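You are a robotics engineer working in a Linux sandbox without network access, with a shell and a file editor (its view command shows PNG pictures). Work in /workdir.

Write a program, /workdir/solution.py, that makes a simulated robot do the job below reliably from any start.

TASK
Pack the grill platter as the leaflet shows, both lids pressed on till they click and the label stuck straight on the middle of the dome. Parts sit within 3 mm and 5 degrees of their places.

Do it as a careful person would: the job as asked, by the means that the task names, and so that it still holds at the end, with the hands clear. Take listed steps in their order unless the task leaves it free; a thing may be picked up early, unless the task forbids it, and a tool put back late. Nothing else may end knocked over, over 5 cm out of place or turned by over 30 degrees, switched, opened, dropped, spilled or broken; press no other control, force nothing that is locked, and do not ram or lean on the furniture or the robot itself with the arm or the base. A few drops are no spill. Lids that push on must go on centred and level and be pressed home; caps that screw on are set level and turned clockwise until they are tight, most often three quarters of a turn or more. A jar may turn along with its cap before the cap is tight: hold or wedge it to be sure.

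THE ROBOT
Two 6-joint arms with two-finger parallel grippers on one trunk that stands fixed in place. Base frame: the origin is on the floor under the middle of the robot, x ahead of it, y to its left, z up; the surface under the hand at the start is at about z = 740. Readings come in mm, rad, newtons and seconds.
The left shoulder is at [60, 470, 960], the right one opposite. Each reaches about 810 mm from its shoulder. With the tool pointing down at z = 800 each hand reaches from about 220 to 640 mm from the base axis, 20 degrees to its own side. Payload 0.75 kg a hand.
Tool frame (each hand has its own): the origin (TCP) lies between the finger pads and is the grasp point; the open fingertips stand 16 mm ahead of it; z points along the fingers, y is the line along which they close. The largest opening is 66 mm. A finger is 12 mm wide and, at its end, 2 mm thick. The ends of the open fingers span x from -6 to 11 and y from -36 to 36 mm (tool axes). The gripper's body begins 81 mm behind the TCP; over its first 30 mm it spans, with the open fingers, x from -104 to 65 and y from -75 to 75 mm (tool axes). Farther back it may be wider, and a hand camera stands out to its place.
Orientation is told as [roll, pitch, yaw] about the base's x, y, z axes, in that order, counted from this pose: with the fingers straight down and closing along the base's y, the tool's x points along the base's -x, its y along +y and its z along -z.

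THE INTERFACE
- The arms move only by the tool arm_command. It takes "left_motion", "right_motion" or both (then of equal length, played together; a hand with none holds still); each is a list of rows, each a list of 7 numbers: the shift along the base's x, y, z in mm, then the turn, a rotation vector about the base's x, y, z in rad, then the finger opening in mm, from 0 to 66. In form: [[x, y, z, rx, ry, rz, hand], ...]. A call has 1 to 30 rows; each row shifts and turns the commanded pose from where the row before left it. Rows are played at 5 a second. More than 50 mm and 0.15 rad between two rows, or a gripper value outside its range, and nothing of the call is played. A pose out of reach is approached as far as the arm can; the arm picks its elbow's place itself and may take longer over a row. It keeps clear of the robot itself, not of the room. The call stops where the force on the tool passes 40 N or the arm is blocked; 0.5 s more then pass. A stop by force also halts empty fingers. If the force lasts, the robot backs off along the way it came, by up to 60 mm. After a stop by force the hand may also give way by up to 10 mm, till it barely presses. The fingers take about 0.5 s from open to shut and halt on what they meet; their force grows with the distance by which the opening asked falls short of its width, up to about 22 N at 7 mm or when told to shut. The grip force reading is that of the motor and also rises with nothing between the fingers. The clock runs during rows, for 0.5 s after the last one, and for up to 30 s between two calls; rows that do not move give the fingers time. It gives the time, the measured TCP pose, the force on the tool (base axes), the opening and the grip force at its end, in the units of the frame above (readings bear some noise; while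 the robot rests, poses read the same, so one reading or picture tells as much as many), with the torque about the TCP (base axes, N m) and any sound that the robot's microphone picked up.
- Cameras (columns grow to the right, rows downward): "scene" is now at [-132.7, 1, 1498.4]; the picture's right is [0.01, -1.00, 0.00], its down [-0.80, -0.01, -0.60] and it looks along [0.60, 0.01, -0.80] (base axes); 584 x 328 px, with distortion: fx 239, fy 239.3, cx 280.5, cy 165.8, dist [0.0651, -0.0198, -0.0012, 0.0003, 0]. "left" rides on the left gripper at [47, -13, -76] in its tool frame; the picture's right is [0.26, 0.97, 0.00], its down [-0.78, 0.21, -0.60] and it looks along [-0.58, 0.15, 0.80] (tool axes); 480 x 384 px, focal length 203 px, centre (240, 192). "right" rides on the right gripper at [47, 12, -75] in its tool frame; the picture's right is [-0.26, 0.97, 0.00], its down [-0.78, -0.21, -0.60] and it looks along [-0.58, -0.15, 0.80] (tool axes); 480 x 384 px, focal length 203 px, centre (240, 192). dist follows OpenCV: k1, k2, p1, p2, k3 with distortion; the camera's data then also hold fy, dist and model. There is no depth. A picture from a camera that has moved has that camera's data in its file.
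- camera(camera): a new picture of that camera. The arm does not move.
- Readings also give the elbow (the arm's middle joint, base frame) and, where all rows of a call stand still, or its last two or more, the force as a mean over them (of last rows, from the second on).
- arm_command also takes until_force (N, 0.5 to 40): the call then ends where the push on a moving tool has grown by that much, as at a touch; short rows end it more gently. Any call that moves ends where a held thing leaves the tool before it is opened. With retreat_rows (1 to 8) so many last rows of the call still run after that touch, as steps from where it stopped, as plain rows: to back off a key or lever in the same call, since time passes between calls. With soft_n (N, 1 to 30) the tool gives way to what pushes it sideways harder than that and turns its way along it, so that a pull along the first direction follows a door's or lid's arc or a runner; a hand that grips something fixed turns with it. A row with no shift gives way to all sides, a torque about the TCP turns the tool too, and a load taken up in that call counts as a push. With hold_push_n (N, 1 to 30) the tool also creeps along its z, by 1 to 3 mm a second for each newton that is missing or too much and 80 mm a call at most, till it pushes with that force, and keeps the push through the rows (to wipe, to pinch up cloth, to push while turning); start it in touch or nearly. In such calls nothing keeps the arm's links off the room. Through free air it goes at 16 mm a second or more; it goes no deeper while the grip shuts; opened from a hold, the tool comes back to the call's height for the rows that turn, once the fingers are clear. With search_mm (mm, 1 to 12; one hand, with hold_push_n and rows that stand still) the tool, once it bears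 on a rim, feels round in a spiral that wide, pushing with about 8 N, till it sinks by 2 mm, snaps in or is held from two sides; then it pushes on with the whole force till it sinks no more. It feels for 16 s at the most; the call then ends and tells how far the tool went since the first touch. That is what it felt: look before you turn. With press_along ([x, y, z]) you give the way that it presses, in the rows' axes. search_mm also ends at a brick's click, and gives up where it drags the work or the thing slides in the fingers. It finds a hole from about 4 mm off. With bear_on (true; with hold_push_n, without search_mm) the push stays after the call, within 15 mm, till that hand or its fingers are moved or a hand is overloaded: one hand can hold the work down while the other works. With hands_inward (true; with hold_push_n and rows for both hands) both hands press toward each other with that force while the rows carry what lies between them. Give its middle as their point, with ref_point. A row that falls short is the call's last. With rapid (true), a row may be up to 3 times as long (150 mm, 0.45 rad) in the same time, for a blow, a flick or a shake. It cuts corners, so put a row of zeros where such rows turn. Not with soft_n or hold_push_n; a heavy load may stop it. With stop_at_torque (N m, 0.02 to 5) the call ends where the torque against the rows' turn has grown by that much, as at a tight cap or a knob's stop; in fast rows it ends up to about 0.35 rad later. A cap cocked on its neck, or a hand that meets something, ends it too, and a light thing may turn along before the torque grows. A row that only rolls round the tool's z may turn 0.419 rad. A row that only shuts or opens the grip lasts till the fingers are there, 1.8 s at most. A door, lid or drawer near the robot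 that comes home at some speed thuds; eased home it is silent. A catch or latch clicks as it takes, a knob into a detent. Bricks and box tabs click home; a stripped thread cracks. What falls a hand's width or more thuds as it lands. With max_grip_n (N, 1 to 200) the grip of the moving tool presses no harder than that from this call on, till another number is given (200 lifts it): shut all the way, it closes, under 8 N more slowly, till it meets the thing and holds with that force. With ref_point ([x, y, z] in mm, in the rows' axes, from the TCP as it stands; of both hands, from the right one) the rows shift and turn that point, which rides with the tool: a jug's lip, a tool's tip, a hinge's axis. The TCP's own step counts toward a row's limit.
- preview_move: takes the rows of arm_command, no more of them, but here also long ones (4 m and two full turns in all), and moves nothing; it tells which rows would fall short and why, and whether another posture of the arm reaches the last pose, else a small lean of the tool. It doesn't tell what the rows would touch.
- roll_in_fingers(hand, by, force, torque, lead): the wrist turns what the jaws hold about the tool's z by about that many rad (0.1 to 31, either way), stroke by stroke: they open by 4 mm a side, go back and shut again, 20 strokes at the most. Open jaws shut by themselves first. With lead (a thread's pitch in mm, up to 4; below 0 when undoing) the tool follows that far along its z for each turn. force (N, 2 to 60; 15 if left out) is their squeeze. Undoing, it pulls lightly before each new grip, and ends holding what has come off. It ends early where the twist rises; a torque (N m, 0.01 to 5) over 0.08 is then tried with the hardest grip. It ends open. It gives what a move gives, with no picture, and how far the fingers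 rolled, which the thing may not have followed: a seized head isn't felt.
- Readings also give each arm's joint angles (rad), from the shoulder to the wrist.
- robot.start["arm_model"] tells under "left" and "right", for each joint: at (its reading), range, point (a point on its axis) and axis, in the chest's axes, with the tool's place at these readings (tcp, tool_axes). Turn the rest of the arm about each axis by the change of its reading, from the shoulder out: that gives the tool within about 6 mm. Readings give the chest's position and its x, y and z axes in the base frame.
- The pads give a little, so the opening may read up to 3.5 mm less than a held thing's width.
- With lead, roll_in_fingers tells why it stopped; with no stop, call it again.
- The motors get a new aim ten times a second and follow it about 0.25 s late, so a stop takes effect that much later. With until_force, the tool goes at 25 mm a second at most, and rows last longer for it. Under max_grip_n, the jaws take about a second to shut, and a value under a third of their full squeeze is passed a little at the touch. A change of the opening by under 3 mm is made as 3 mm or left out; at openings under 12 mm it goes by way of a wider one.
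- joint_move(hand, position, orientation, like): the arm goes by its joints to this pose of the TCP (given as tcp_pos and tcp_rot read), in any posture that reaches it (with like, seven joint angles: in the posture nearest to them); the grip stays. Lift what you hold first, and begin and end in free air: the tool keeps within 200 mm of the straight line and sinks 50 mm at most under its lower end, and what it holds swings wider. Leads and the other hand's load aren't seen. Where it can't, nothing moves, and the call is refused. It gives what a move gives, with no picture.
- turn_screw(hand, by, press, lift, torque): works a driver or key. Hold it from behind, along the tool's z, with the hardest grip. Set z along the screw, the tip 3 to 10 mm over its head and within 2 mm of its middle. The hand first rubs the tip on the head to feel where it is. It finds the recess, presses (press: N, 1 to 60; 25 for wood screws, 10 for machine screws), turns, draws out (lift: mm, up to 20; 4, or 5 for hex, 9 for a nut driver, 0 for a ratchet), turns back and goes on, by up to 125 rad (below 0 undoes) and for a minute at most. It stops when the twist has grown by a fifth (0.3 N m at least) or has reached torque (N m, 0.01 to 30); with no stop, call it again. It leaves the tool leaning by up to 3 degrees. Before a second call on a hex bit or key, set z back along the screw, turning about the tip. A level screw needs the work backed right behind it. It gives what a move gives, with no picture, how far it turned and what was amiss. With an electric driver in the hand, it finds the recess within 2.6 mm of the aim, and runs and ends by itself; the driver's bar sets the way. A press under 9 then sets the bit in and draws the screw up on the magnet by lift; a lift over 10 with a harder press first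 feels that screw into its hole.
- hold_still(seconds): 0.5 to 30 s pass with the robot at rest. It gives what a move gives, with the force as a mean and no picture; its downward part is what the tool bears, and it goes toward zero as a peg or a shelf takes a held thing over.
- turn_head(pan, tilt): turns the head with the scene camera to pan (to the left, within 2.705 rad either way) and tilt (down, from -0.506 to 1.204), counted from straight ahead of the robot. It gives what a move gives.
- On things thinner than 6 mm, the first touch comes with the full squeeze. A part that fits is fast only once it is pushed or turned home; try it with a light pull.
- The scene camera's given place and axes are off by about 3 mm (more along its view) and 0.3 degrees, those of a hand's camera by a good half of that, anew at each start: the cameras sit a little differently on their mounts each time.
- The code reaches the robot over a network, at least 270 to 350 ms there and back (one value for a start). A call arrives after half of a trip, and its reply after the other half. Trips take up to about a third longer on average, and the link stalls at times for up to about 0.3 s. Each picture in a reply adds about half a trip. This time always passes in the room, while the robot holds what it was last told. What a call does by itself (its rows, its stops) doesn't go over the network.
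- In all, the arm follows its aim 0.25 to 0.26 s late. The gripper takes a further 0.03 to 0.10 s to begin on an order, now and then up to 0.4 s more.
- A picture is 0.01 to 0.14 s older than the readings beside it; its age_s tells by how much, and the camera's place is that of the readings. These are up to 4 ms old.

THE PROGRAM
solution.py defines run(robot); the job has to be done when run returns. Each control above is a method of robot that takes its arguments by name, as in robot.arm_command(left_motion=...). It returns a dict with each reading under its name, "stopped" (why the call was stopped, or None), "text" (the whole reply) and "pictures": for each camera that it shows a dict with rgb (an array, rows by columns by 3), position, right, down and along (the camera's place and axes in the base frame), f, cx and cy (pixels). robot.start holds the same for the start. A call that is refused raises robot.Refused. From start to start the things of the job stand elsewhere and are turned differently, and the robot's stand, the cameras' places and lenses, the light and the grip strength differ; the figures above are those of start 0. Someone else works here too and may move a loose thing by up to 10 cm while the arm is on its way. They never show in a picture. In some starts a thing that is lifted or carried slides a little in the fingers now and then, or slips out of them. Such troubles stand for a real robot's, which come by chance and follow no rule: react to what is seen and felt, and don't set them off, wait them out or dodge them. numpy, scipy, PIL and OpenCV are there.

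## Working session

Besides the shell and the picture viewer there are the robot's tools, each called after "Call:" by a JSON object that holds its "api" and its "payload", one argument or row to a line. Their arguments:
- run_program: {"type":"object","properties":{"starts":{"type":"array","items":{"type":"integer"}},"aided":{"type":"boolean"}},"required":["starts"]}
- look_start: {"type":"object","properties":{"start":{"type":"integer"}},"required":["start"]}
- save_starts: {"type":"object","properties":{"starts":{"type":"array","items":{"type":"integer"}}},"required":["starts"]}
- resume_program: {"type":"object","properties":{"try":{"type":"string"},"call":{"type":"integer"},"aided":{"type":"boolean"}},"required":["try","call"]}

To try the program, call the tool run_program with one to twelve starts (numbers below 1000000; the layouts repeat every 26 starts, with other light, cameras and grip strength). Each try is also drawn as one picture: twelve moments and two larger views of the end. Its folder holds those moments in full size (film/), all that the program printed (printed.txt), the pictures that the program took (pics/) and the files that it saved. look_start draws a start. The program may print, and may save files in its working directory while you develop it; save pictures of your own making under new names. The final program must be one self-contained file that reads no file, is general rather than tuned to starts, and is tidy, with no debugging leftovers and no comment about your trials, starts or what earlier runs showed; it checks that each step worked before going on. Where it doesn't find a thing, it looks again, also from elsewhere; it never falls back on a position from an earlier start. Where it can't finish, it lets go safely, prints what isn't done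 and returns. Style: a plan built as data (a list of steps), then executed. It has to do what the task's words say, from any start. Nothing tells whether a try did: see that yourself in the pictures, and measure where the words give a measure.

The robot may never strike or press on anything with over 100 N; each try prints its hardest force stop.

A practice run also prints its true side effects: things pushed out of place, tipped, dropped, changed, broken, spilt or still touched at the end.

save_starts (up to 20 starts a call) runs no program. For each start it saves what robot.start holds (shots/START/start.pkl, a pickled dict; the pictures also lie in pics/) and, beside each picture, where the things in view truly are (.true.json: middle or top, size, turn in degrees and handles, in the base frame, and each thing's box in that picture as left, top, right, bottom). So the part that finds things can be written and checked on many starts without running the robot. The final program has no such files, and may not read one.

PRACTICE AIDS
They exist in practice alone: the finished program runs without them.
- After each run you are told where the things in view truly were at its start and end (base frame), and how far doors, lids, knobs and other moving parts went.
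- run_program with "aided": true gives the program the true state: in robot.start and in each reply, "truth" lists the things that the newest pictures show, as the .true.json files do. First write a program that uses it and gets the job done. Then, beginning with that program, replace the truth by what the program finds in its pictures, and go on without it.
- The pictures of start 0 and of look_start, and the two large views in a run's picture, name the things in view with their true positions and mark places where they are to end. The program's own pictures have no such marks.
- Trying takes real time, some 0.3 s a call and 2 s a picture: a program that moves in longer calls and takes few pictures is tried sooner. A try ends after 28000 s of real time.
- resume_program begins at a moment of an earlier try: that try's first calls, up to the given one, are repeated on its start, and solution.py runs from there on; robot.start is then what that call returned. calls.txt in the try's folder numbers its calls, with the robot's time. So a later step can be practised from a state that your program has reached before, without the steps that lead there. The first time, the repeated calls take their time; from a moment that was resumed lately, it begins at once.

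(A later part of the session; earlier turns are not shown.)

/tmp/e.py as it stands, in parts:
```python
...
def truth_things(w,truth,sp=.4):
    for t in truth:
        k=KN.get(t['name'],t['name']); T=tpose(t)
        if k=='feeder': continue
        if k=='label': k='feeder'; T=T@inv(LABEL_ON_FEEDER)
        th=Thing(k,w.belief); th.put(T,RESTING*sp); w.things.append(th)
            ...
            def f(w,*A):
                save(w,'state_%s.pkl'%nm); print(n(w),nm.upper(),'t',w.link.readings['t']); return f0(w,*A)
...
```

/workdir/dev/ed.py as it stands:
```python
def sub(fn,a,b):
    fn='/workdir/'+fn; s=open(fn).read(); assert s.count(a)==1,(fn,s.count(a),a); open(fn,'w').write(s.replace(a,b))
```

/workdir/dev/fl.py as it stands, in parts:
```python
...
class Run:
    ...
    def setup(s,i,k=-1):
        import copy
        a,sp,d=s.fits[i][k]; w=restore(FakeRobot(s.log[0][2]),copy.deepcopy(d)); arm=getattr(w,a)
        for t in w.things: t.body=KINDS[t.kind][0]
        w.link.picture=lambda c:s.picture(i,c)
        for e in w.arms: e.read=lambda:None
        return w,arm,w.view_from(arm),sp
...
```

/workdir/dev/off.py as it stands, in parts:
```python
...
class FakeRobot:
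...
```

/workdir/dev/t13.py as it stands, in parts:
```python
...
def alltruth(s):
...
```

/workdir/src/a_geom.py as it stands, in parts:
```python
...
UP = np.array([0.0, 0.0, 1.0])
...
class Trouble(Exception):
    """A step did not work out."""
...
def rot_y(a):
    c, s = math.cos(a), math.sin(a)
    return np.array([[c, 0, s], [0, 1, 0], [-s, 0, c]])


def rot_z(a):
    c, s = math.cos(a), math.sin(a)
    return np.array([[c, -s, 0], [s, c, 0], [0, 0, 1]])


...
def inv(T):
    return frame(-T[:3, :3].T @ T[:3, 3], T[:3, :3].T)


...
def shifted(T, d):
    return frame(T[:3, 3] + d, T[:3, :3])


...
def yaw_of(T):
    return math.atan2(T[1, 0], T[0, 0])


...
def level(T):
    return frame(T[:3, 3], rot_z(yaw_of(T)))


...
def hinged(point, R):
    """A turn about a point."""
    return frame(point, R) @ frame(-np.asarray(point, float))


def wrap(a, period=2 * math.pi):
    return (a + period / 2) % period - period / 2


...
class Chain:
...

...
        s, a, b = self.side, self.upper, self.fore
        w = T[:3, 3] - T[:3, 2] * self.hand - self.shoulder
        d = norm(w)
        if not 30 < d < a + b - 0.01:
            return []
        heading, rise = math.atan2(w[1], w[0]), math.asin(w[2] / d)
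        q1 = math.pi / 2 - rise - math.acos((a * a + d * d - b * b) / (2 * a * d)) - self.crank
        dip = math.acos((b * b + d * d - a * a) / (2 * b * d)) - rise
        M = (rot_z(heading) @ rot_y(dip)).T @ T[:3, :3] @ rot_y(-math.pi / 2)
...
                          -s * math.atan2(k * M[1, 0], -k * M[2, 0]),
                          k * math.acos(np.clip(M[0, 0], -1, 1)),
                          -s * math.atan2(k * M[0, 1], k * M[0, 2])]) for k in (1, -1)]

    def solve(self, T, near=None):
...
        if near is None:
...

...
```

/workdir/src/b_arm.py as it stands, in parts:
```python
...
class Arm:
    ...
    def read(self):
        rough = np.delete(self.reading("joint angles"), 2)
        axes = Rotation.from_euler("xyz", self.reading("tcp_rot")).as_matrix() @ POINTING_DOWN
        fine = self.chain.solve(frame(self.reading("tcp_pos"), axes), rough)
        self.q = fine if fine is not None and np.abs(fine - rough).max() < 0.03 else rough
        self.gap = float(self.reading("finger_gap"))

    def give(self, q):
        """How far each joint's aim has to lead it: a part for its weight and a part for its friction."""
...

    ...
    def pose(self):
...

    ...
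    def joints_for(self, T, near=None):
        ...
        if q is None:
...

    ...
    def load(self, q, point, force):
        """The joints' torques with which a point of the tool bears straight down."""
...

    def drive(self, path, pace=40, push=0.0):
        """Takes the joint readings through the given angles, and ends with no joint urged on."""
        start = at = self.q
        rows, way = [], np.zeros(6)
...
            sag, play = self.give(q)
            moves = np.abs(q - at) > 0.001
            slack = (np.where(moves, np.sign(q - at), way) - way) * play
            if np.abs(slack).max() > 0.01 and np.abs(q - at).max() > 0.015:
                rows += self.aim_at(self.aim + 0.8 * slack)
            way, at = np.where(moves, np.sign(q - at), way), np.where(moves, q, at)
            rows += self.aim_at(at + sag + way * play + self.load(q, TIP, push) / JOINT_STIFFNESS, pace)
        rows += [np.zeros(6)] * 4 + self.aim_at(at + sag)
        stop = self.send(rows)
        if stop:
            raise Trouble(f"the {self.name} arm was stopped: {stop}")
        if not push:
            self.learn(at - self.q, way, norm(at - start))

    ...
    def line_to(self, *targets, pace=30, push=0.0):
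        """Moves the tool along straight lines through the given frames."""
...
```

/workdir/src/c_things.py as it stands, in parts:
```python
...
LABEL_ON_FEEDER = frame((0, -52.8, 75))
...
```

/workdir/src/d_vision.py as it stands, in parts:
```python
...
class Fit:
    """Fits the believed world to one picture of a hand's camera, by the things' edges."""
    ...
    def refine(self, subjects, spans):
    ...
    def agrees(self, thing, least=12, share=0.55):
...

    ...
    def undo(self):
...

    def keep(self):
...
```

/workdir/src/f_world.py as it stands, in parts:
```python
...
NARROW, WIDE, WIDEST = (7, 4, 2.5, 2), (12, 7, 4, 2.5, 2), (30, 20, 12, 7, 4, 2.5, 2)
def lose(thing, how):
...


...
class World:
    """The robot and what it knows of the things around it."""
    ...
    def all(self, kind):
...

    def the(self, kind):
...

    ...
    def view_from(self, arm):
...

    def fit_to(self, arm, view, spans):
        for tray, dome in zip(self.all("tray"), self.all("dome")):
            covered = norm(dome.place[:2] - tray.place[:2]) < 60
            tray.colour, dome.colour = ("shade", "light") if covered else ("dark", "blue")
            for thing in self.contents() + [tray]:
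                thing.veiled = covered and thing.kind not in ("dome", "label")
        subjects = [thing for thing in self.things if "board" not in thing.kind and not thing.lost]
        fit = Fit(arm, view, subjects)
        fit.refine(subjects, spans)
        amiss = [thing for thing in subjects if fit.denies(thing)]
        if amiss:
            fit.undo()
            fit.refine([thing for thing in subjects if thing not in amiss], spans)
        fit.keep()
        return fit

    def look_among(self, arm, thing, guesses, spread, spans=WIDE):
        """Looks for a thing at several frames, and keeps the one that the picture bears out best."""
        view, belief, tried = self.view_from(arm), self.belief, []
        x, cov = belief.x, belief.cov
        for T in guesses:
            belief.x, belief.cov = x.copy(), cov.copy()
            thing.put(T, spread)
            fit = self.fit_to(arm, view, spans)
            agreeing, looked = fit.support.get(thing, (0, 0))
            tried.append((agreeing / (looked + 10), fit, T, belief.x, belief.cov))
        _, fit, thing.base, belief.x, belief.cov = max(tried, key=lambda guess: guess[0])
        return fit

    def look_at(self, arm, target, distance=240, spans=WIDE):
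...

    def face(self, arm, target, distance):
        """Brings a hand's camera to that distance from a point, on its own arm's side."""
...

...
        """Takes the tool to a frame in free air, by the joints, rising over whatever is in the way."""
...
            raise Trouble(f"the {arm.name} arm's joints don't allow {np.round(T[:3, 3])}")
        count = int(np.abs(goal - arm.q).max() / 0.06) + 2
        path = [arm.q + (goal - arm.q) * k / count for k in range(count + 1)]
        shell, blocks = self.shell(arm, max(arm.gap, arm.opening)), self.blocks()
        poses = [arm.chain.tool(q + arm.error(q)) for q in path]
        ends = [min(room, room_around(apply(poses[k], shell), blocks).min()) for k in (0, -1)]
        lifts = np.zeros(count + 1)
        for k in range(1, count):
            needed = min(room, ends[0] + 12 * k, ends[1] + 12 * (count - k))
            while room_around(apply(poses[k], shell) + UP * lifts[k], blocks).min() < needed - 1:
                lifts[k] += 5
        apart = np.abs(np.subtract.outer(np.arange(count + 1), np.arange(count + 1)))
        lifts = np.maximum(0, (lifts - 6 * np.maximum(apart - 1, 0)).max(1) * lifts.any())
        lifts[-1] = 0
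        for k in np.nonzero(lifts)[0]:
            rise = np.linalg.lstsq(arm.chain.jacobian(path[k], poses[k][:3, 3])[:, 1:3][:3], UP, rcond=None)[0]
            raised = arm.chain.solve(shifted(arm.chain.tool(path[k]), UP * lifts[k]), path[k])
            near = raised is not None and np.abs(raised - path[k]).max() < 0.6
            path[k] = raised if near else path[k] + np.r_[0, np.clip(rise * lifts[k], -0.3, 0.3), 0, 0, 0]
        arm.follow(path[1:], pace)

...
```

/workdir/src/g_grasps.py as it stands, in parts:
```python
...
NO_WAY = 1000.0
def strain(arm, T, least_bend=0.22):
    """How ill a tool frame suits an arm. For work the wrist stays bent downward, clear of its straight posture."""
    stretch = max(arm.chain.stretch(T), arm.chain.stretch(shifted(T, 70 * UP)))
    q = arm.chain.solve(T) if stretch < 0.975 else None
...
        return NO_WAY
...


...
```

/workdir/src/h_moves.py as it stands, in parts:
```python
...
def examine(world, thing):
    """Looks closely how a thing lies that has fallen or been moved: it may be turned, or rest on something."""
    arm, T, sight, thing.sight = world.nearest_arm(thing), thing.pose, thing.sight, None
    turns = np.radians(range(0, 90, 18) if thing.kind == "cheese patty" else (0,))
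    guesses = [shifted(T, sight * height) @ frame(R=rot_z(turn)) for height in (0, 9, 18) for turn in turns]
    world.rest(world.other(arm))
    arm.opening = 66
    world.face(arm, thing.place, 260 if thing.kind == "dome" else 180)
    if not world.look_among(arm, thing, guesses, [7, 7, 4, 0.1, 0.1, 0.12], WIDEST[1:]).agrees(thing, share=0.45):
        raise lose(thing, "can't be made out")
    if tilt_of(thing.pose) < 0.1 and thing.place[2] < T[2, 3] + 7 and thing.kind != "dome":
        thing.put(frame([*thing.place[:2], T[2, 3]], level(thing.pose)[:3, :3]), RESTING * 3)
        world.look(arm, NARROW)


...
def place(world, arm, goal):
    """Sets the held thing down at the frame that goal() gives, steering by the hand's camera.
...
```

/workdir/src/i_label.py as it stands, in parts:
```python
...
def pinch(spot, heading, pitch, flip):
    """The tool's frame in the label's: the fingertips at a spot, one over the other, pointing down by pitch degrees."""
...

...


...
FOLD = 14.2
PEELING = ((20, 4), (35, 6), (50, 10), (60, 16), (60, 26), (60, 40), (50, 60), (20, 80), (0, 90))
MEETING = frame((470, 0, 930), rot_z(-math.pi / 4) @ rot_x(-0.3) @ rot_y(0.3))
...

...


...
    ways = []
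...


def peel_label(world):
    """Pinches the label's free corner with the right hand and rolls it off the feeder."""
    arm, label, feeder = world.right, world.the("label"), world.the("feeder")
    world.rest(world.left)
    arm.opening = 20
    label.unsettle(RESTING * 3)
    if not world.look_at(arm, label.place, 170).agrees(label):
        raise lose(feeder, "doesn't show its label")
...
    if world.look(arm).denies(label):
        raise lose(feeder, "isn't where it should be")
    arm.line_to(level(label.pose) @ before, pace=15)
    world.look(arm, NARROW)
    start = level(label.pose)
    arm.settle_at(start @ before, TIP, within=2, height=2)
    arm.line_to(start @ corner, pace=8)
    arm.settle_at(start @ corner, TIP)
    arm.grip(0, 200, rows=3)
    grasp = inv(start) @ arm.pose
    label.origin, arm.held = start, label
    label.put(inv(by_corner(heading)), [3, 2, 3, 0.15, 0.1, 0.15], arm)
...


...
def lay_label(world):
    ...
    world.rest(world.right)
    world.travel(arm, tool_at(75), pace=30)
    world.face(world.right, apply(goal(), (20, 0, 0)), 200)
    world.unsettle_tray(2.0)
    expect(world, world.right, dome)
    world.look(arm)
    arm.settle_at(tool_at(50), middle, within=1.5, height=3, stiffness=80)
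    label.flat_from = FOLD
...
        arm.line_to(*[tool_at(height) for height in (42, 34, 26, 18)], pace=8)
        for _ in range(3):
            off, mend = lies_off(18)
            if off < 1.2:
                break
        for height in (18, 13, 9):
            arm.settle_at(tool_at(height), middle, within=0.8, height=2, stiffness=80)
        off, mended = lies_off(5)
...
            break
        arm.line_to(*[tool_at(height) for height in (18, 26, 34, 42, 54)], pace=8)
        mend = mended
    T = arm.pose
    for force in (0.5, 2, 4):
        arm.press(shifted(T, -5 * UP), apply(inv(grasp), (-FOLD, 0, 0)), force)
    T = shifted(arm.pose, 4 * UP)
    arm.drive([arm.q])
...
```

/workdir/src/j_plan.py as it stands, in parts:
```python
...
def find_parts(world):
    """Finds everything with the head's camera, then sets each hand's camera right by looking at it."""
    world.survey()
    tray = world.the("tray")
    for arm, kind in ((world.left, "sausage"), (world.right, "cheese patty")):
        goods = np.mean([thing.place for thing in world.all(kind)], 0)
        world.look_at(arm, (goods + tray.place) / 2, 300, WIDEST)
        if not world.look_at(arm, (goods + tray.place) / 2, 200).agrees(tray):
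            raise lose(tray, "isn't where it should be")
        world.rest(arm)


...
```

```bash
cd /workdir && cat dev/ed.py && cat > /tmp/p1.py <<'E'
exec(open('/workdir/dev/ed.py').read())
sub('src/a_geom.py','''    def solve(self, T, near=None):
        """Joint angles for a tool frame, or None; without near, those that roll the forearm least."""
''','''    def postures(self, T):
        """The joint angles for a tool frame, with the wrist bent to either side; none if it is too far."""
''')
sub('src/a_geom.py','''        if not 30 < d < a + b - 0.01:
            return None
''','''        if not 30 < d < a + b - 0.01:
            return []
''')
sub('src/a_geom.py','''        both = [np.array([-s * heading, q1, dip + math.pi / 2 - q1,
                          -s * math.atan2(k * M[1, 0], -k * M[2, 0]),
                          k * math.acos(np.clip(M[0, 0], -1, 1)),
                          -s * math.atan2(k * M[0, 1], k * M[0, 2])]) for k in (1, -1)]
        return min(both, key=lambda q: abs(q[3]) if near is None else np.abs(q - near).sum())

    def allows(self, q, margin=0.06):
        return q is not None and bool(np.all((q > self.limits[:, 0] + margin) & (q < self.limits[:, 1] - margin)))
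''','''        return [np.array([-s * heading, q1, dip + math.pi / 2 - q1,
                          -s * math.atan2(k * M[1, 0], -k * M[2, 0]),
                          k * math.acos(np.clip(M[0, 0], -1, 1)),
                          -s * math.atan2(k * M[0, 1], k * M[0, 2])]) for k in (1, -1)]

    def solve(self, T, near=None):
        """The posture next to a given one, or else the one that rolls the forearm least; None if there is none."""
        if near is None:
            return min(self.postures(T), key=lambda q: abs(q[3]), default=None)
        return min((near + wrap(q - near) for q in self.postures(T)), key=lambda q: np.abs(q - near).sum(), default=None)

    def leeway(self, q):
        """How far each joint is from the nearer end of its range."""
        return np.minimum(q - self.limits[:, 0], self.limits[:, 1] - q)
''')
sub('src/g_grasps.py','''    if not arm.chain.allows(q, 0.045) or q[4] < least_bend:
        return NO_WAY
    to_limit = np.minimum(q - arm.chain.limits[:, 0], arm.chain.limits[:, 1] - q)
    return (max(0, stretch - 0.9) / 0.05) ** 2 + (np.maximum(0, 1 - to_limit / 0.25) ** 2).sum() * 3 + (
        q[5] / 2.5) ** 4 + 3 * max(0, 0.5 - abs(q[4]))
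''','''    if q is None or arm.chain.leeway(q).min() < 0.045 or q[4] < least_bend:
        return NO_WAY
    cramped = (np.maximum(0, 1 - arm.chain.leeway(q) / 0.25) ** 2).sum()
    return (max(0, stretch - 0.9) / 0.05) ** 2 + 3 * cramped + (q[5] / 2.5) ** 4 + 3 * max(0, 0.5 - abs(q[4]))
''')
sub('src/f_world.py','''    def travel(self, arm, T, room=25.0, pace=40):
        """Takes the tool to a frame in free air, by the joints, rising over whatever is in the way."""
        goal = arm.joints_for(T)
        if not arm.chain.allows(goal, 0.02):
''','''    def travel(self, arm, T, room=25.0, pace=40, posture=None):
        """Takes the tool to a frame in free air, by the joints, rising over whatever is in the way."""
        goal = arm.joints_for(T, posture)
        if arm.chain.leeway(goal).min() < 0.02:
''')
sub('src/b_arm.py','''        for q in path:
            sag, play = self.give(q)
            moves =''','''        for q in np.clip(path, *(self.chain.limits + [0.02, -0.02]).T):
            sag, play = self.give(q)
            moves =''')
sub('src/h_moves.py','thing.place[2] < T[2, 3] + 3 and','thing.place[2] < T[2, 3] + 7 and')
sub('src/i_label.py','''def by_corner(back=0, up=0, pitch=0):
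    return pinch(np.array([32, -24 - back, up]), 90, pitch, 1)
''','''def by_corner(heading, back=0, up=0, pitch=0):
    return pinch([32, -24, up] - back * rot_z(math.radians(heading))[:, 0], heading, pitch, 1)
''')
sub('src/i_label.py','''def peel_label(world):
''','''def peeling(start, grasp):
    """The tool's frames that roll the label back from where it lies."""
    return [shifted(start, UP * up) @ hinged((FOLD, 0, 0), rot_y(-math.radians(angle))) @ grasp for angle, up in PEELING]


def best_peel(arm, start):
    """The heading of the pinch and the arm's posture that keep the joints off their ends all through the peeling."""
    ways = []
    for heading in (90, 98, 106, 114):
        grasp = by_corner(heading, 0, 3, 20)
        for posture in arm.chain.postures(start @ by_corner(heading, 66, 40, 20)):
            path = [posture]
            for T in [start @ grasp] + peeling(start, grasp):
                path.append(None if path[-1] is None else arm.chain.solve(T, path[-1]))
            if path[-1] is not None:
                leeway = min(0.18, *(min(arm.chain.leeway(q).min(), abs(q[4]) - 0.2) for q in path))
                ways.append((heading / 1000 + abs(posture[3]) / 10000 - leeway, heading, posture))
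    if not ways:
        raise Trouble("the label is out of reach")
    return min(ways, key=lambda way: way[0])[1:]


def peel_label(world):
''')
sub('src/i_label.py','''    world.travel(arm, level(label.pose) @ by_corner(66, 40, 20))
''','''    heading, posture = best_peel(arm, level(label.pose))
    before, corner = by_corner(heading, 31, 3, 20), by_corner(heading, 0, 3, 20)
    world.travel(arm, level(label.pose) @ by_corner(heading, 66, 40, 20), posture=posture)
''')
s=open('/workdir/src/i_label.py').read()
s=s.replace('@ by_corner(31, 3, 20)','@ before').replace('@ by_corner(0, 3, 20)','@ corner').replace('inv(by_corner())','inv(by_corner(heading))')
open('/workdir/src/i_label.py','w').write(s)
sub('src/i_label.py','''    for angle, up in PEELING:
        arm.line_to(shifted(start, UP * up) @ hinged((FOLD, 0, 0), rot_y(-math.radians(angle))) @ grasp, pace=8)
''','''    for T in peeling(start, grasp):
        arm.line_to(T, pace=8)
''')
sub('src/i_label.py','for last in (False, False, False, True):','for tolerance in (1.7, 2.0, 2.3, math.inf):')
sub('src/i_label.py','if off < 1.6 or last:','if off < tolerance:')
E
python /tmp/p1.py; grep -n "allows(" src/* dev/*.py | head; dev/x.sh dev/none.py
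cat > dev/t14.py <<'E'
exec(open('dev/t13.py').read().split("if __name__")[0])
np.set_printoptions(precision=2,suppress=True,linewidth=200)
for s in range(26):
    st=pickle.load(open(f'shots/{s}/start.pkl','rb')); w=World(FakeRobot(st)); truth_things(w,alltruth(s)); a=w.right
    L=w.the('feeder').pose@LABEL_ON_FEEDER; h,q=best_peel(a,L); q0=q; Q=[q]
    for T in peeling(L,by_corner(h,0,3,20)): q=a.chain.solve(T,q); Q.append(q)
    m=a.chain.solve(MEETING@by_corner(h))
    print(s,L[:2,3].round(),round(np.degrees(yaw_of(L))),h,q0[3:],'%.2f'%a.chain.leeway(np.array(Q)).min(),'end',q[3:],'meet',m[3:],'%.2f'%a.chain.leeway(m).min())
E
python dev/t14.py; head -22 runs/040_start21/trace.txt | tail -9 | cut -c1-150;  grep -B4 -m1 TROUBLE runs/040_start21/trace.txt; grep -e 'found tray' runs/040_start21/trace.txt
```

```text
def sub(fn,a,b):
    fn='/workdir/'+fn; s=open(fn).read(); assert s.count(a)==1,(fn,s.count(a),a); open(fn,'w').write(s.replace(a,b))
dev/t26.py:15:                if a.chain.allows(q,.04) and a.chain.stretch(T)<.985:
2348 solution.py
0 [ 540. -171.] -73 90 [ 0.5  -0.91  1.4 ] 0.54 end [ 0.55 -0.63  1.23] meet [ 0.05 -0.5   1.84] 0.78
1 [ 666. -174.] -103 98 [ 1.21 -0.85  0.88] 0.21 end [ 1.35 -0.71  0.59] meet [-0.33 -0.59  2.14] 0.76
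2 [ 550. -200.] -102 90 [ 1.43 -1.08  1.01] 0.39 end [ 1.42 -0.96  0.79] meet [ 0.05 -0.5   1.84] 0.78
3 [ 607. -144.] -103 90 [ 1.53 -1.05  0.78] 0.18 end [ 1.56 -0.95  0.56] meet [ 0.05 -0.5   1.84] 0.78
4 [ 696. -208.] -96 90 [ 1.13 -0.79  0.9 ] 0.20 end [ 1.31 -0.64  0.58] meet [ 0.05 -0.5   1.84] 0.78
5 [ 667. -144.] -86 90 [ 0.98 -0.74  0.98] 0.24 end [ 1.18 -0.56  0.66] meet [ 0.05 -0.5   1.84] 0.78
6 [ 529. -236.] -55 90 [-0.53 -0.97  1.73] 0.63 end [-0.56 -0.68  1.9 ] meet [ 0.05 -0.5   1.84] 0.78
7 [ 571. -166.] -88 90 [ 1.05 -0.93  1.12] 0.42 end [ 1.12 -0.75  0.87] meet [ 0.05 -0.5   1.84] 0.78
8 [ 516. -151.] -99 90 [ 1.51 -1.12  0.97] 0.37 end [ 1.49 -1.01  0.76] meet [ 0.05 -0.5   1.84] 0.78
9 [ 516. -212.] -64 90 [-0.01 -0.99  1.57] 0.56 end [-0.02 -0.65  1.58] meet [ 0.05 -0.5   1.84] 0.78
10 [ 587. -154.] -80 90 [ 0.77 -0.84  1.22] 0.43 end [ 0.87 -0.62  0.98] meet [ 0.05 -0.5   1.84] 0.78
11 [ 542. -336.] -83 90 [ 0.21 -1.05  1.53] 0.47 end [ 0.21 -0.7   1.46] meet [ 0.05 -0.5   1.84] 0.78
12 [ 559. -180.] -66 90 [ 0.12 -0.86  1.53] 0.55 end [ 0.14 -0.56  1.48] meet [ 0.05 -0.5   1.84] 0.78
13 [ 700. -239.] -82 90 [ 0.43 -0.65  1.31] 0.34 end [ 0.6  -0.39  1.09] meet [ 0.05 -0.5   1.84] 0.78
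14 [ 665. -336.] -62 90 [-0.81 -0.79  1.99] 0.51 end [-0.95 -0.58  2.25] meet [ 0.05 -0.5   1.84] 0.78
15 [ 630. -159.] -110 106 [ 1.25 -0.91  0.91] 0.25 end [ 1.34 -0.77  0.65] meet [-0.61 -0.71  2.34] 0.71
16 [ 542. -217.] -88 90 [ 0.93 -0.99  1.27] 0.52 end [ 0.96 -0.77  1.03] meet [ 0.05 -0.5   1.84] 0.78
17 [ 529. -203.] -122 98 [ 1.74 -1.26  0.89] 0.29 end [ 1.68 -1.18  0.72] meet [-0.33 -0.59  2.14] 0.76
18 [ 637. -132.] -96 98 [ 1.12 -0.82  0.95] 0.26 end [ 1.26 -0.67  0.66] meet [-0.33 -0.59  2.14] 0.76
19 [ 645. -177.] -83 90 [ 0.75 -0.76  1.17] 0.36 end [ 0.9  -0.54  0.9 ] meet [ 0.05 -0.5   1.84] 0.78
20 [ 672. -103.] -99 114 [ 0.72 -0.63  1.11] 0.18 end [ 0.98 -0.42  0.76] meet [-0.82 -0.84  2.48] 0.57
21 [ 671. -195.] -110 106 [ 1.13 -0.83  0.94] 0.24 end [ 1.27 -0.67  0.65] meet [-0.61 -0.71  2.34] 0.71
22 [ 583. -183.] -69 90 [ 0.19 -0.82  1.49] 0.52 end [ 0.23 -0.53  1.41] meet [ 0.05 -0.5   1.84] 0.78
23 [ 557. -146.] -90 90 [ 1.2  -0.97  1.05] 0.39 end [ 1.25 -0.81  0.81] meet [ 0.05 -0.5   1.84] 0.78
24 [ 582. -151.] -86 90 [ 1.01 -0.89  1.11] 0.39 end [ 1.1  -0.71  0.85] meet [ 0.05 -0.5   1.84] 0.78
25 [ 583. -137.] -118 106 [ 1.56 -1.09  0.8 ] 0.19 end [ 1.57 -0.99  0.59] meet [-0.61 -0.71  2.34] 0.71
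   4 found sausage [342.4  34.9 748.0] 88 truth [-12.4  -0.9] z[748.0, 771.0] yaw -92 tilt 0
   4 found sausage [346.2 176.2 748.0] 89 truth [-12.2  -2.2] z[748.0, 771.0] yaw -92 tilt 0
   4 found butter cup [529.8 -174.0 740.0] 0 truth [-17.8   3.0] z[740.0, 772.0] yaw -76 tilt 0
   4 found cup lid [605.5 -124.0 740.0] 0 truth [-14.5   1.0] z[740.0, 751.0] yaw -88 tilt 0
   4 found dome [456.4 456.9 740.0] 12 truth [-12.4  -7.9] z[740.0, 802.0] yaw 13 tilt 0
  6 look l [ 15.6  16.5  -7.3] [  6.6  -2.9  -0.2] tra325/880 fee30/58 lab47/61 cup4/24 dom10/70
  8 look l [ -1.4   6.4  -0.2] [  0.8  -0.0   0.3] tra354/957 fee16/66 cup32/32
TROUBLE the tray isn't where it should be
   13 found tray [528.8 107.5 740.0] 91 truth [-14.8  -1.5] z[740.0, 766.0] yaw -89 tilt 0
   4 found cup lid [605.5 -124.0 740.0] 0 truth [-14.5   1.0] z[740.0, 751.0] yaw -88 tilt 0
   4 found dome [456.4 456.9 740.0] 12 truth [-12.4  -7.9] z[740.0, 802.0] yaw 13 tilt 0
  6 look l [ 15.6  16.5  -7.3] [  6.6  -2.9  -0.2] tra325/880 fee30/58 lab47/61 cup4/24 dom10/70
  8 look l [ -1.4   6.4  -0.2] [  0.8  -0.0   0.3] tra354/957 fee16/66 cup32/32
TROUBLE the tray isn't where it should be
   4 found tray [528.8 107.5 740.0] 91 truth [-14.8  -1.5] z[740.0, 766.0] yaw -89 tilt 0
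   13 found tray [528.8 107.5 740.0] 91 truth [-14.8  -1.5] z[740.0, 766.0] yaw -89 tilt 0
```

```bash
cd /workdir && cat src/d_vision.py
```

```text
# ---------------------------------------------------------------- pictures

def sample(image, uv, mode=cv2.INTER_LINEAR, outside=0):
    uv = np.asarray(uv, np.float32)
    flat = uv.reshape(-1, 1, 2) if uv.ndim != 3 else uv
    if flat.size == 0:
        return np.zeros(uv.shape[:-1] + image.shape[2:], image.dtype)
    parts = [cv2.remap(image, flat[k:k + 30000], None, mode, borderValue=outside) for k in range(0, len(flat), 30000)]
    return np.concatenate(parts).reshape(uv.shape[:-1] + image.shape[2:])


class View:
    """A picture, its camera, and maps of the colours that the things are told by."""

    def __init__(self, picture, pose=None):
        self.focus = np.array([picture["f"], picture.get("fy", picture["f"])], float)
        self.centre = np.array([picture["cx"], picture["cy"]], float)
        self.lens = picture.get("dist")
        axes = np.array([picture["right"], picture["down"], picture["along"]], float).T
        self.pose = frame(picture["position"], axes) if pose is None else pose
        rgb = picture["rgb"].astype(np.float32)
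        self.size = np.array(rgb.shape[1::-1])
        pixels = rgb.reshape(-1, 3)[::7]
        grey = pixels[(pixels.min(1) > 70) & (pixels.max(1) < 245) & (pixels.max(1) < 1.5 * pixels.min(1))]
        cast = np.median(grey / grey.mean(1, keepdims=True), 0) if len(grey) > 200 else np.ones(3, np.float32)
        self.rgb = rgb / cast
        r, g, b = cv2.split(cv2.GaussianBlur(self.rgb, (0, 0), 0.6))
        light = (r + g + b) / 3
        self.maps = {
            "red": (r - np.minimum(g, b)) / 70,
            "yellow": (np.minimum(r, g) - b) / 35,
            "green": (g - np.maximum(r, b)) / 35,
            "greenish": np.clip((g - np.maximum(r, b)) / (g + 15) * 4, 0, 1),
            "dark": np.clip((140 - light) / 100, 0, 1),
            "shade": -np.log(light + 8) * 1.5,
            "light": light / 100,
            "white": cv2.morphologyEx(np.minimum(g, b), cv2.MORPH_CLOSE, np.ones((7, 7))) / 100,
        }
        blue = cv2.GaussianBlur((b - r) / light.clip(60), (0, 0), 1.0)
        grain = np.median(np.abs(blue[2:] - blue[:-2])[light[2:] > 80]) if light.max() > 90 else 1
        self.maps["blue"] = blue * 0.06 / max(grain, 0.002)
        self.hidden = np.zeros(rgb.shape[:2], np.uint8)

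    def project(self, P):
        X = (P - self.pose[:3, 3]) @ self.pose[:3, :3]
        xy = X[..., :2] / np.maximum(X[..., 2:], 1)
        if self.lens is not None:
            k1, k2, p1, p2, k3 = self.lens
            x, y = xy[..., :1], xy[..., 1:]
            r2 = np.minimum(x * x + y * y, 2.6)
            xy = xy * (1 + r2 * (k1 + r2 * (k2 + r2 * k3))) + np.concatenate(
                [2 * p1 * x * y + p2 * (r2 + 2 * x * x), 2 * p2 * x * y + p1 * (r2 + 2 * y * y)], -1)
        return self.centre + self.focus * xy, X[..., 2]

    def within(self, uv, margin=2):
        return np.all((uv >= margin) & (uv <= self.size - 1 - margin), -1)

    def cover(self, mask, vertices, value=1):
        """Paints a convex body's shape into a mask."""
        uv, depth = self.project(vertices)
        if (depth > 3).sum() > 2:
            hull = cv2.convexHull(np.clip(uv[depth > 3] * 4, -20000, 20000).astype(np.int32))
            cv2.fillConvexPoly(mask, hull, value, shift=2)

    def silhouette(self, vertices, step=3.0):
        """Points along a convex body's outline, with the outward normals in the picture."""
        uv, depth = self.project(vertices)
        ahead = depth > 15
        if ahead.sum() < 3:
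            return np.zeros((0, 3)), np.zeros((0, 2))
        vertices, uv, depth = vertices[ahead], uv[ahead], depth[ahead]
        a = cv2.convexHull(uv.astype(np.float32), returnPoints=False)[:, 0]
        b = np.roll(a, -1)
        side = uv[b] - uv[a]
        length = np.linalg.norm(side, axis=1) + 1e-9
        ends = np.r_[0, np.cumsum(length)]
        along = np.arange(step / 2, ends[-1], step)
        k = np.searchsorted(ends, along) - 1
        t = (along - ends[k]) / length[k]
        t = t * depth[a[k]] / (t * depth[a[k]] + (1 - t) * depth[b[k]])
        points = vertices[a[k]] + (vertices[b[k]] - vertices[a[k]]) * t[:, None]
        normals = np.c_[side[k, 1], -side[k, 0]] / length[k, None]
        if ((uv[a[k]] - uv.mean(0)) * normals).sum() < 0:
            normals = -normals
        whole = ahead.all() | (np.linalg.norm(vertices[b[k]] - vertices[a[k]], axis=1) < 12)
        return points[whole], normals[whole]

    def across(self, points, tangents, toward):
        """Normals in the picture of lines through points, on the side of the given directions."""
        uv = self.project(points)[0]
        d = self.project(points + 0.2 * tangents)[0] - uv
        n = np.c_[d[:, 1], -d[:, 0]] / (np.linalg.norm(d, axis=1, keepdims=True) + 1e-9)
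        reach = ((self.project(points + toward)[0] - uv) * n).sum(1)
        return n * np.sign(reach)[:, None], np.abs(reach)

    def find_edges(self, colour, points, normals, span, hidden, least):
        """Looks along each normal for the place where a colour ends.

        Gives the pixels, which points could be looked at, and which of them showed an edge.
        """
        uv = self.project(points)[0]
        t = np.arange(-span - 1.5, span + 1.6, 0.5)
        line = uv[:, None] + normals[:, None] * t[None, :, None]
        sideways = normals[:, None, ::-1] * [1, -1]
        values = np.mean([sample(self.maps[colour], line + k * sideways)
                          for k in ((-3, 0, 3) if colour == "blue" else (0,))], 0)
        blocked = (sample(hidden, line, cv2.INTER_NEAREST, 1) > 0) | ~self.within(line, 1)
        fall = np.where(blocked[:, :-4] | blocked[:, 4:], 0, values[:, :-4] - values[:, 4:])
        t = t[2:-2]
        k = np.clip((fall * (1 - 0.5 * (t / (span + 1)) ** 2)).argmax(1), 1, len(t) - 2)
        a, b, c = (fall[np.arange(len(uv)), k + j] for j in (-1, 0, 1))
        offset = t[k] + 0.5 * np.clip(0.5 * (a - c) / np.minimum(a - 2 * b + c, -1e-6), -1, 1)
        middle = len(t) // 2 + 2
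        open_ = ~blocked[:, middle - 3:middle + 4].any(1)
        return uv + normals * offset[:, None], open_, open_ & (b > least) & (a > 0) & (c > 0)


def grown(mask, by):
    return cv2.dilate(mask, np.ones((2 * by + 1, 2 * by + 1), np.uint8))


def finger_pieces(gap):
    return [(piece + [0, gap / 2, 0]) * [1, k, 1] for piece in FINGER for k in (1, -1)]


def arm_mask(view, arm):
    """Where an arm and its hand stand in a picture."""
    mask = np.zeros_like(view.hidden)
    tool, joints, _ = arm.chain.links(arm.q + arm.error(arm.q))
    for piece in [box(*ranges) for ranges in HAND_BOXES] + [HAND_CAMERA] + finger_pieces(arm.gap):
        view.cover(mask, apply(tool, piece))
    for a, b in ((joints[0] - 120 * UP, joints[0]), (joints[0], joints[2]), (joints[2], joints[3])):
        for t in np.linspace(0, 1, 9):
            view.cover(mask, box(-42, 42, -42, 42, -42, 42) + a + (b - a) * t)
    return grown(mask, 4)


def clear_of(view, body, points, normals, by):
    """Those points of an outline that lie so many pixels clear of a body."""
    covered = np.zeros_like(view.hidden)
    view.cover(covered, body)
    clear = sample(grown(covered, by), view.project(points)[0], cv2.INTER_NEAREST) == 0
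    return points[clear], normals[clear]


def thing_edges(view, thing, span):
    """The edges that a thing should show, in groups of (colour, points, normals, share of full weight)."""
    T = thing.pose
    if thing.kind == "dome":
        groups = [("blue", *view.silhouette(apply(T, thing.body)), 0.5)]
        for top, rib in zip(RIB_TOPS, RIBS):
            points, normals = view.silhouette(apply(T, rib))
            if thing.colour == "light":
                groups.append(("light", *view.silhouette(apply(T, top)), 1))
                points, normals = clear_of(view, apply(T, top), points, normals, int(span) + 2)
            groups.append((thing.colour, points, normals, 1))
        return groups
    if thing.kind == "label":
        eye = apply(inv(T), view.pose[:3, 3])
        faces = (("white", LABEL_PAPER), ("red", LABEL_BAND)) if eye[2] > 0.25 * norm(eye) else ()
        return [(colour, points[flat], normals[flat], 1) for colour, face in faces
                for points, normals in [view.silhouette(apply(T, face))]
                for flat in [apply(inv(T), points)[:, 0] > thing.flat_from]]
    if thing.kind == "butter cup":
        return [("yellow", *view.silhouette(apply(T, BUTTER)), 1)]
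    if thing.kind == "cup lid":
        # The lid's wall may be as green as its top or much darker: the two edges must not be taken for each other.
        top, outward = view.silhouette(apply(T, LID_TOP))
        wall = ((view.project(top - T[:3, 2] * 10.7)[0] - view.project(top)[0]) * outward).sum(1)
        distinct = (wall < 1) | (wall > span + 4)
        points, normals = view.silhouette(apply(T, thing.body))
        low = apply(inv(T), points)[:, 2] < 8
        return [("green", top[distinct], outward[distinct], 1), ("greenish", points[low], normals[low], 0.5)]
    if thing.kind == "cheese patty":
        return [("red", *clear_of(view, apply(T, CHEESE), *view.silhouette(apply(T, PATTY)), 2), 1),
                ("yellow", *view.silhouette(apply(T, CHEESE)), 1)]
    groups = [(thing.colour, *view.silhouette(apply(T, thing.body)), 2 if thing.kind == "tray" else 1)]
    if thing.kind == "tray" and span <= 4 and not thing.veiled:
        points, facing, rises = TRAY_WALLS
        sight = apply(inv(T), view.pose[:3, 3]) - points
        sight /= np.linalg.norm(sight, axis=1, keepdims=True)
        at_rim = points + sight * ((26 - points[:, 2]) / np.maximum(sight[:, 2], 0.01))[:, None]
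        shows = ((sight * facing).sum(1) > 0.15) & (
            (points[:, 2] > 20) | (np.abs(at_rim[:, :2]) < [150, 110]).all(1))
        points, facing, rises = apply(T, points[shows]), facing[shows] @ T[:3, :3].T, rises[shows]
        normals, width = view.across(points, np.cross(facing, UP), -UP * rises[:, None])
        groups.append(("shade", points[width > 0.25], normals[width > 0.25], 4))
    return groups


def finger_edges(view, arm):
    T, groups = arm.pose, []
    for k in (1, -1):
        for a, b, count in FINGER_EDGES:
            a, b = ((np.array(v) + [0, arm.gap / 2, 0]) * [1, k, 1] for v in (a, b))
            points = apply(T, a + (b - a) * np.linspace(0.08, 0.9, count)[:, None])
            inside = apply(T, [0, k * (arm.gap / 2 + 4), -10])
            groups.append((points, -view.across(points, np.tile(T[:3, :3] @ (b - a), (count, 1)) / 20,
                                                (inside - points) * 0.05)[0]))
    return [("dark", np.vstack([g[0] for g in groups]), np.vstack([g[1] for g in groups]), 2)]


class Fit:
    """Fits the believed world to one picture of a hand's camera, by the things' edges."""

    def __init__(self, arm, view, things):
        self.arm, self.view, self.belief = arm, view, arm.belief
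        self.things = things
        self.prior = self.belief.x.copy()
        self.certainty = np.linalg.inv(self.belief.cov)
        self.information = self.certainty
        self.support = {}

    def mask_for(self, thing):
        """Where the fingers, the other arm and nearer things hide a thing."""
        eye = self.view.pose[:3, 3]
        mask = np.zeros_like(self.view.hidden)
        for other in self.things:
            if other is not thing and other.kind not in ("tray", "dome") and thing.kind not in ("label", "dome") and (
                    thing.kind == "tray" or other.kind == "label" or norm(other.place - eye) < norm(thing.place - eye)):
                self.view.cover(mask, apply(other.pose, other.body))
            if other.kind == "tray" and thing.kind in FOOD + ("cup lid",) and thing.holder is None:
                x, y, _ = apply(inv(other.pose), np.linspace(thing.place, eye, 20)).T
                outside = beyond_outline(x, y, 160, 120, 20) > 0
                if outside[0] and not outside.all():
                    self.view.cover(mask, apply(other.pose, other.body))
            if other.kind == "dome" and thing.veiled:
                for rib in RIBS:
                    self.view.cover(mask, apply(other.pose, rib))
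        return grown(mask, 3) | self.view.hidden

    def measure(self, thing, span):
        view, found, looked = self.view, [], 0
        if thing is None:
            groups, hidden = finger_edges(view, self.arm), np.zeros_like(view.hidden)
        else:
            groups = thing_edges(view, thing, span)
            groups = [(c, P[k], n[k], share) for c, P, n, share in groups
                      for k in [view.within(view.project(P)[0]) & (view.project(P)[1] > 15)] if k.sum() > 3]
            hidden = self.mask_for(thing) if groups else None
        carrier = self.arm.pose if thing is None else thing.pose
        least = 0.06 if thing is not None and thing.veiled else 0.15
        for colour, points, normals, share in groups:
            pixels, open_, seen = view.find_edges(colour, points, normals, span, hidden, least)
            looked += open_.sum()
            if seen.sum() > 3:
                found.append((apply(inv(carrier), points[seen]), normals[seen], pixels[seen], share,
                              0.55 if colour == "red" else 0.1))
        return found, looked

    def residuals(self, thing, local, normals, pixels):
        """How far the edges lie from the model, and how that changes with the belief."""
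        arm, view = self.arm, self.view
        tool, eye, axes = arm.pose, view.pose[:3, 3], view.pose[:3, :3]
        carrier = tool if thing is None else thing.pose
        points = apply(carrier, local)
        uv, depth = view.project(points)
        pull = np.c_[normals * view.focus, -(normals * (uv - view.centre)).sum(1)] @ axes.T / depth[:, None]

        def by_motion(about, R=np.eye(3)):
            return np.c_[pull @ R, np.cross(points - about, pull) @ R]

        J = np.zeros((len(points), len(self.prior)))
        J[:, arm.mount] = -by_motion(eye, tool[:3, :3])
        holder = arm if thing is None else thing.holder
        if thing is not None:
            J[:, thing.part] = by_motion(carrier[:3, 3], np.eye(3) if holder is None else holder.pose[:3, :3])
        for mover, sign in ((arm, -1), (holder, 1)):
            if mover is not None and holder is not arm:
                by_joints = sign * by_motion(eye) @ mover.chain.jacobian(mover.q + mover.error(mover.q), eye)
                J[:, mover.offset] += by_joints
                J[:, mover.wobble] += by_joints
        return ((pixels - uv) * normals).sum(1), J, view.focus[0] / depth

    def refine(self, subjects, spans):
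        for span in spans:
            self.view.pose = self.arm.camera
            measured = [(thing, *self.measure(thing, span)) for thing in subjects]
            scale = max(span / 4, 0.6)
            for _ in range(3):
                H, b = self.certainty.copy(), self.certainty @ (self.prior - self.belief.x)
                for thing, found, looked in measured:
                    agreeing = 0
                    for local, normals, pixels, share, lumps in found:
                        r, J, zoom = self.residuals(thing, local, normals, pixels)
                        rough = zoom * lumps
                        stray = r - np.clip(np.median(r), -0.7, 0.7)
                        w = min(1, 20 * share / len(r)) / (scale ** 2 + rough ** 2 + stray ** 2)
                        # All of an outline's edges may lie a little too far out or in.
                        common, total = J.T @ w, w.sum() + 1 / (0.4 ** 2 + np.mean(rough) ** 2)
                        H += J.T @ (J * w[:, None]) - np.outer(common, common) / total
                        b += J.T @ (w * r) - common * (w @ r) / total
                        agreeing += int((np.abs(r) < np.hypot(1.6, 2.2 * rough)).sum())
                    self.support[thing] = (agreeing, int(looked))
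                self.belief.x += np.linalg.solve(H, b)
                self.information = H
                self.view.pose = self.arm.camera

    def agrees(self, thing, least=12, share=0.55):
        agreeing, looked = self.support.get(thing, (0, 0))
        return agreeing >= least and agreeing >= share * looked

    def denies(self, thing):
        agreeing, looked = self.support.get(thing, (0, 0))
        return looked >= 10 and agreeing < 0.35 * looked

    def undo(self):
        self.belief.x = self.prior.copy()
        self.information = self.certainty
        self.view.pose = self.arm.camera

    def keep(self):
        self.belief.cov = np.linalg.inv(self.information)
```

```bash
cd /workdir && cat dev/fl.py; for r in runs/03[89]* runs/040*; do echo -n "${r#runs/} "; awk '/STEP 1 /{exit} /look/{printf "%s %s | ", $3, substr($0, index($0,"tra"), 10)}' $r/trace.txt; echo; done
```

```text
# library: re-fit recorded looks with the current source
import sys,os
exec(open('/workdir/dev/off.py').read()); exec(open('/workdir/dev/w1.py').read())
class Run:
    def __init__(s,name):
        s.dir=name if '/' in name else sorted(glob.glob('/workdir/runs/%s*'%name))[0]; s.log=pickle.load(open(s.dir+'/log.pkl','rb')); s.fits={}
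        files=sorted(glob.glob(s.dir+'/pics/*.png')); n={c:[f for f in files if f.endswith(c+'.png')] for c in('scene','left','right')}; s.pics={}
        for i,(nm,kw,rep) in list(enumerate(s.log))[::-1]:
            for c in rep.get('pictures',{}):
                if n[c]: s.pics[i,c]=n[c].pop()
        if os.path.exists(s.dir+'/fits.pkl'):
            f=open(s.dir+'/fits.pkl','rb')
            while True:
                try: a,sp,d=pickle.load(f)
                except EOFError: break
                s.fits.setdefault(d['at'],[]).append((a,sp,d))
    def picture(s,i,c): return dict(s.log[i][2]['pictures'][c],rgb=cv2.imread(s.pics[i,c])[...,::-1].copy())
    def truth(s,i): return {(KN.get(t['name'],t['name']),k):t for k,t in enumerate(s.log[i][2].get('truth') or [])}
    def setup(s,i,k=-1):
        import copy
        a,sp,d=s.fits[i][k]; w=restore(FakeRobot(s.log[0][2]),copy.deepcopy(d)); arm=getattr(w,a)
        for t in w.things: t.body=KINDS[t.kind][0]
        w.link.picture=lambda c:s.picture(i,c)
        for e in w.arms: e.read=lambda:None
        return w,arm,w.view_from(arm),sp
def overlay(f,sc=1.5,mp=None,crop=None,text='',things=None):
    v=f.view; im=(255*np.clip(v.rgb[...,::-1]/255.,0,1)**.8).astype(np.uint8)
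    if mp: m=v.maps[mp]; im=np.repeat((255*(m-m.min())/(m.max()-m.min())).astype(np.uint8)[...,None],3,2)
    im=cv2.resize(im,None,fx=sc,fy=sc,interpolation=cv2.INTER_CUBIC)
    def dot(uv,c):
        for u in ((uv+.5)*sc-.5):
            if 0<=u[0]<im.shape[1]-2 and 0<=u[1]<im.shape[0]-2: im[int(u[1]+.5):int(u[1]+.5)+1+(sc>2),int(u[0]+.5):int(u[0]+.5)+1+(sc>2)]=c
    for t in things or f.things:
        for g in thing_edges(v,t,2): uv,d=v.project(g[1]); dot(uv[d>15],(0,255,255))
        for local,n,px,sh,_ in f.measure(t,2)[0]: dot(px,(255,0,255))
    im=im[::-1,::-1].copy()
    if crop: x,y,w,h=[int(c*sc) for c in crop]; im=im[y:y+h,x:x+w].copy()
    cv2.putText(im,text,(3,14),0,.5,(0,255,255)); return im
038_start11 l tra757/801 | l tra918/955 | r tra463/548 | r tra512/579 | 
038_start13 l tra697/764 | l tra855/901 | r tra479/552 | r tra562/633 | 
038_start14 l tra684/751 | l tra905/939 | r tra486/555 | r tra559/607 | 
038_start15 l tra721/773 | l tra821/857 | r tra581/688 | r tra568/676 | 
038_start16 l tra690/753 | l tra793/861 | r tra533/614 | r tra669/748 | 
038_start17 l tra773/818 | l tra876/919 | r tra590/679 | r tra678/744 | 
038_start7 l tra799/865 | l tra887/924 | r tra532/642 | r tra550/660 | 
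038_start8 l tra755/807 | l tra860/895 | r tra517/587 | r tra557/642 | 
039_start18 l tra715/762 | l tra851/904 | r tra602/671 | r tra628/680 | 
039_start20 l tra714/763 | l tra865/909 | r tra621/702 | r tra689/759 | 
039_start8 l tra757/808 | l tra855/896 | r tra528/594 | r tra550/635 | 
040_start0 l tra769/832 | l tra864/917 | r tra658/731 | r tra603/686 | 
040_start1 l tra842/897 | l tra871/920 | r tra456/559 | r tra483/597 | 
040_start13 l tra701/770 | l tra857/906 | r tra486/547 | r tra553/626 | 
040_start2 l tra628/715 | l tra796/868 | r tra555/620 | r tra541/597 | 
040_start21 l tra325/880 | l tra354/957 | l tra765/826 | l tra946/990 | r tra570/649 | r tra634/694 | 
040_start23 l tra696/751 | l tra822/873 | r tra614/683 | r tra619/718 | 
040_start24 l tra663/725 | l tra869/909 | r tra611/682 | r tra619/688 | 
040_start25 l tra654/737 | l tra808/875 | r tra595/670 | r tra621/730 | 
040_start3 l tra651/711 | l tra746/807 | r tra549/612 | r tra586/655 | 
040_start4 l tra849/895 | l tra904/939 | r tra541/602 | r tra578/621 | 
040_start5 l tra673/738 | l tra811/877 | r tra654/770 | r tra697/777 | 
040_start6 l tra718/783 | l tra929/964 | r tra564/640 | r tra621/688 | 
```

```bash
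cd /workdir && cat > /tmp/p2.py <<'E'
exec(open('/workdir/dev/ed.py').read())
sub('src/f_world.py','''    def fit_to(self, arm, view, spans):
        for tray, dome''','''    def subjects(self):
        """The things to be looked for in a picture; under the dome they show otherwise than in the open."""
        for tray, dome''')
sub('src/f_world.py','''        subjects = [thing for thing in self.things if "board" not in thing.kind and not thing.lost]
        fit = Fit(arm, view, subjects)
''','''        return [thing for thing in self.things if "board" not in thing.kind and not thing.lost]

    def fit_to(self, arm, view, spans):
        subjects = self.subjects()
        fit = Fit(arm, view, subjects)
''')
sub('src/f_world.py','''    def look_among(self''','''    def take_bearings(self, arm):
        """A hand's first look at the tray. Its camera may point degrees off, so the fit is begun from several sides."""
        fit = Fit(arm, self.view_from(arm), self.subjects())
        for wrist_error in itertools.product((0, -0.08, 0.08), repeat=2):
            self.belief.x[arm.offset][3:5] += wrist_error
            fit.refine(fit.things, WIDEST)
            if fit.agrees(self.the("tray"), share=0.65):
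                return fit.keep()
            fit.undo()
        raise lose(self.the("tray"), "isn't where it should be")

    def look_among(self''')
sub('src/j_plan.py','''        goods = np.mean([thing.place for thing in world.all(kind)], 0)
        world.look_at(arm, (goods + tray.place) / 2, 300, WIDEST)
        if not world.look_at(arm, (goods + tray.place) / 2, 200).agrees(tray):
''','''        between = (np.mean([thing.place for thing in world.all(kind)], 0) + tray.place) / 2
        world.face(arm, between, 300)
        world.take_bearings(arm)
        if not world.look_at(arm, between, 200).agrees(tray):
''')
E
python /tmp/p2.py; dev/x.sh dev/none.py; cat > dev/t15.py <<'E'
exec(open('dev/fl.py').read())
np.set_printoptions(precision=1,suppress=True,linewidth=200)
R=Run('040_start21'); w,a,v,sp=R.setup(6); r0=Fit.refine
def r(f,*A): r0(f,*A); print(f.support[w.the('tray')],np.degrees(w.belief.x[a.offset]))
Fit.refine=r; w.view_from=lambda a:v; w.take_bearings(a)
E
python dev/t15.py
```

```text
2364 solution.py
(329, 878) [ 0.3  2.1 -1.3 -7.3  1.8  2.1]
(276, 828) [-2.2  1.3 -0.   3.1 -6.4  0. ]
(260, 790) [ 1.7  0.3  1.1 -5.7  1.4  7.7]
(698, 763) [-0.2  1.4 -1.2 -6.9  3.2  3.2]
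```

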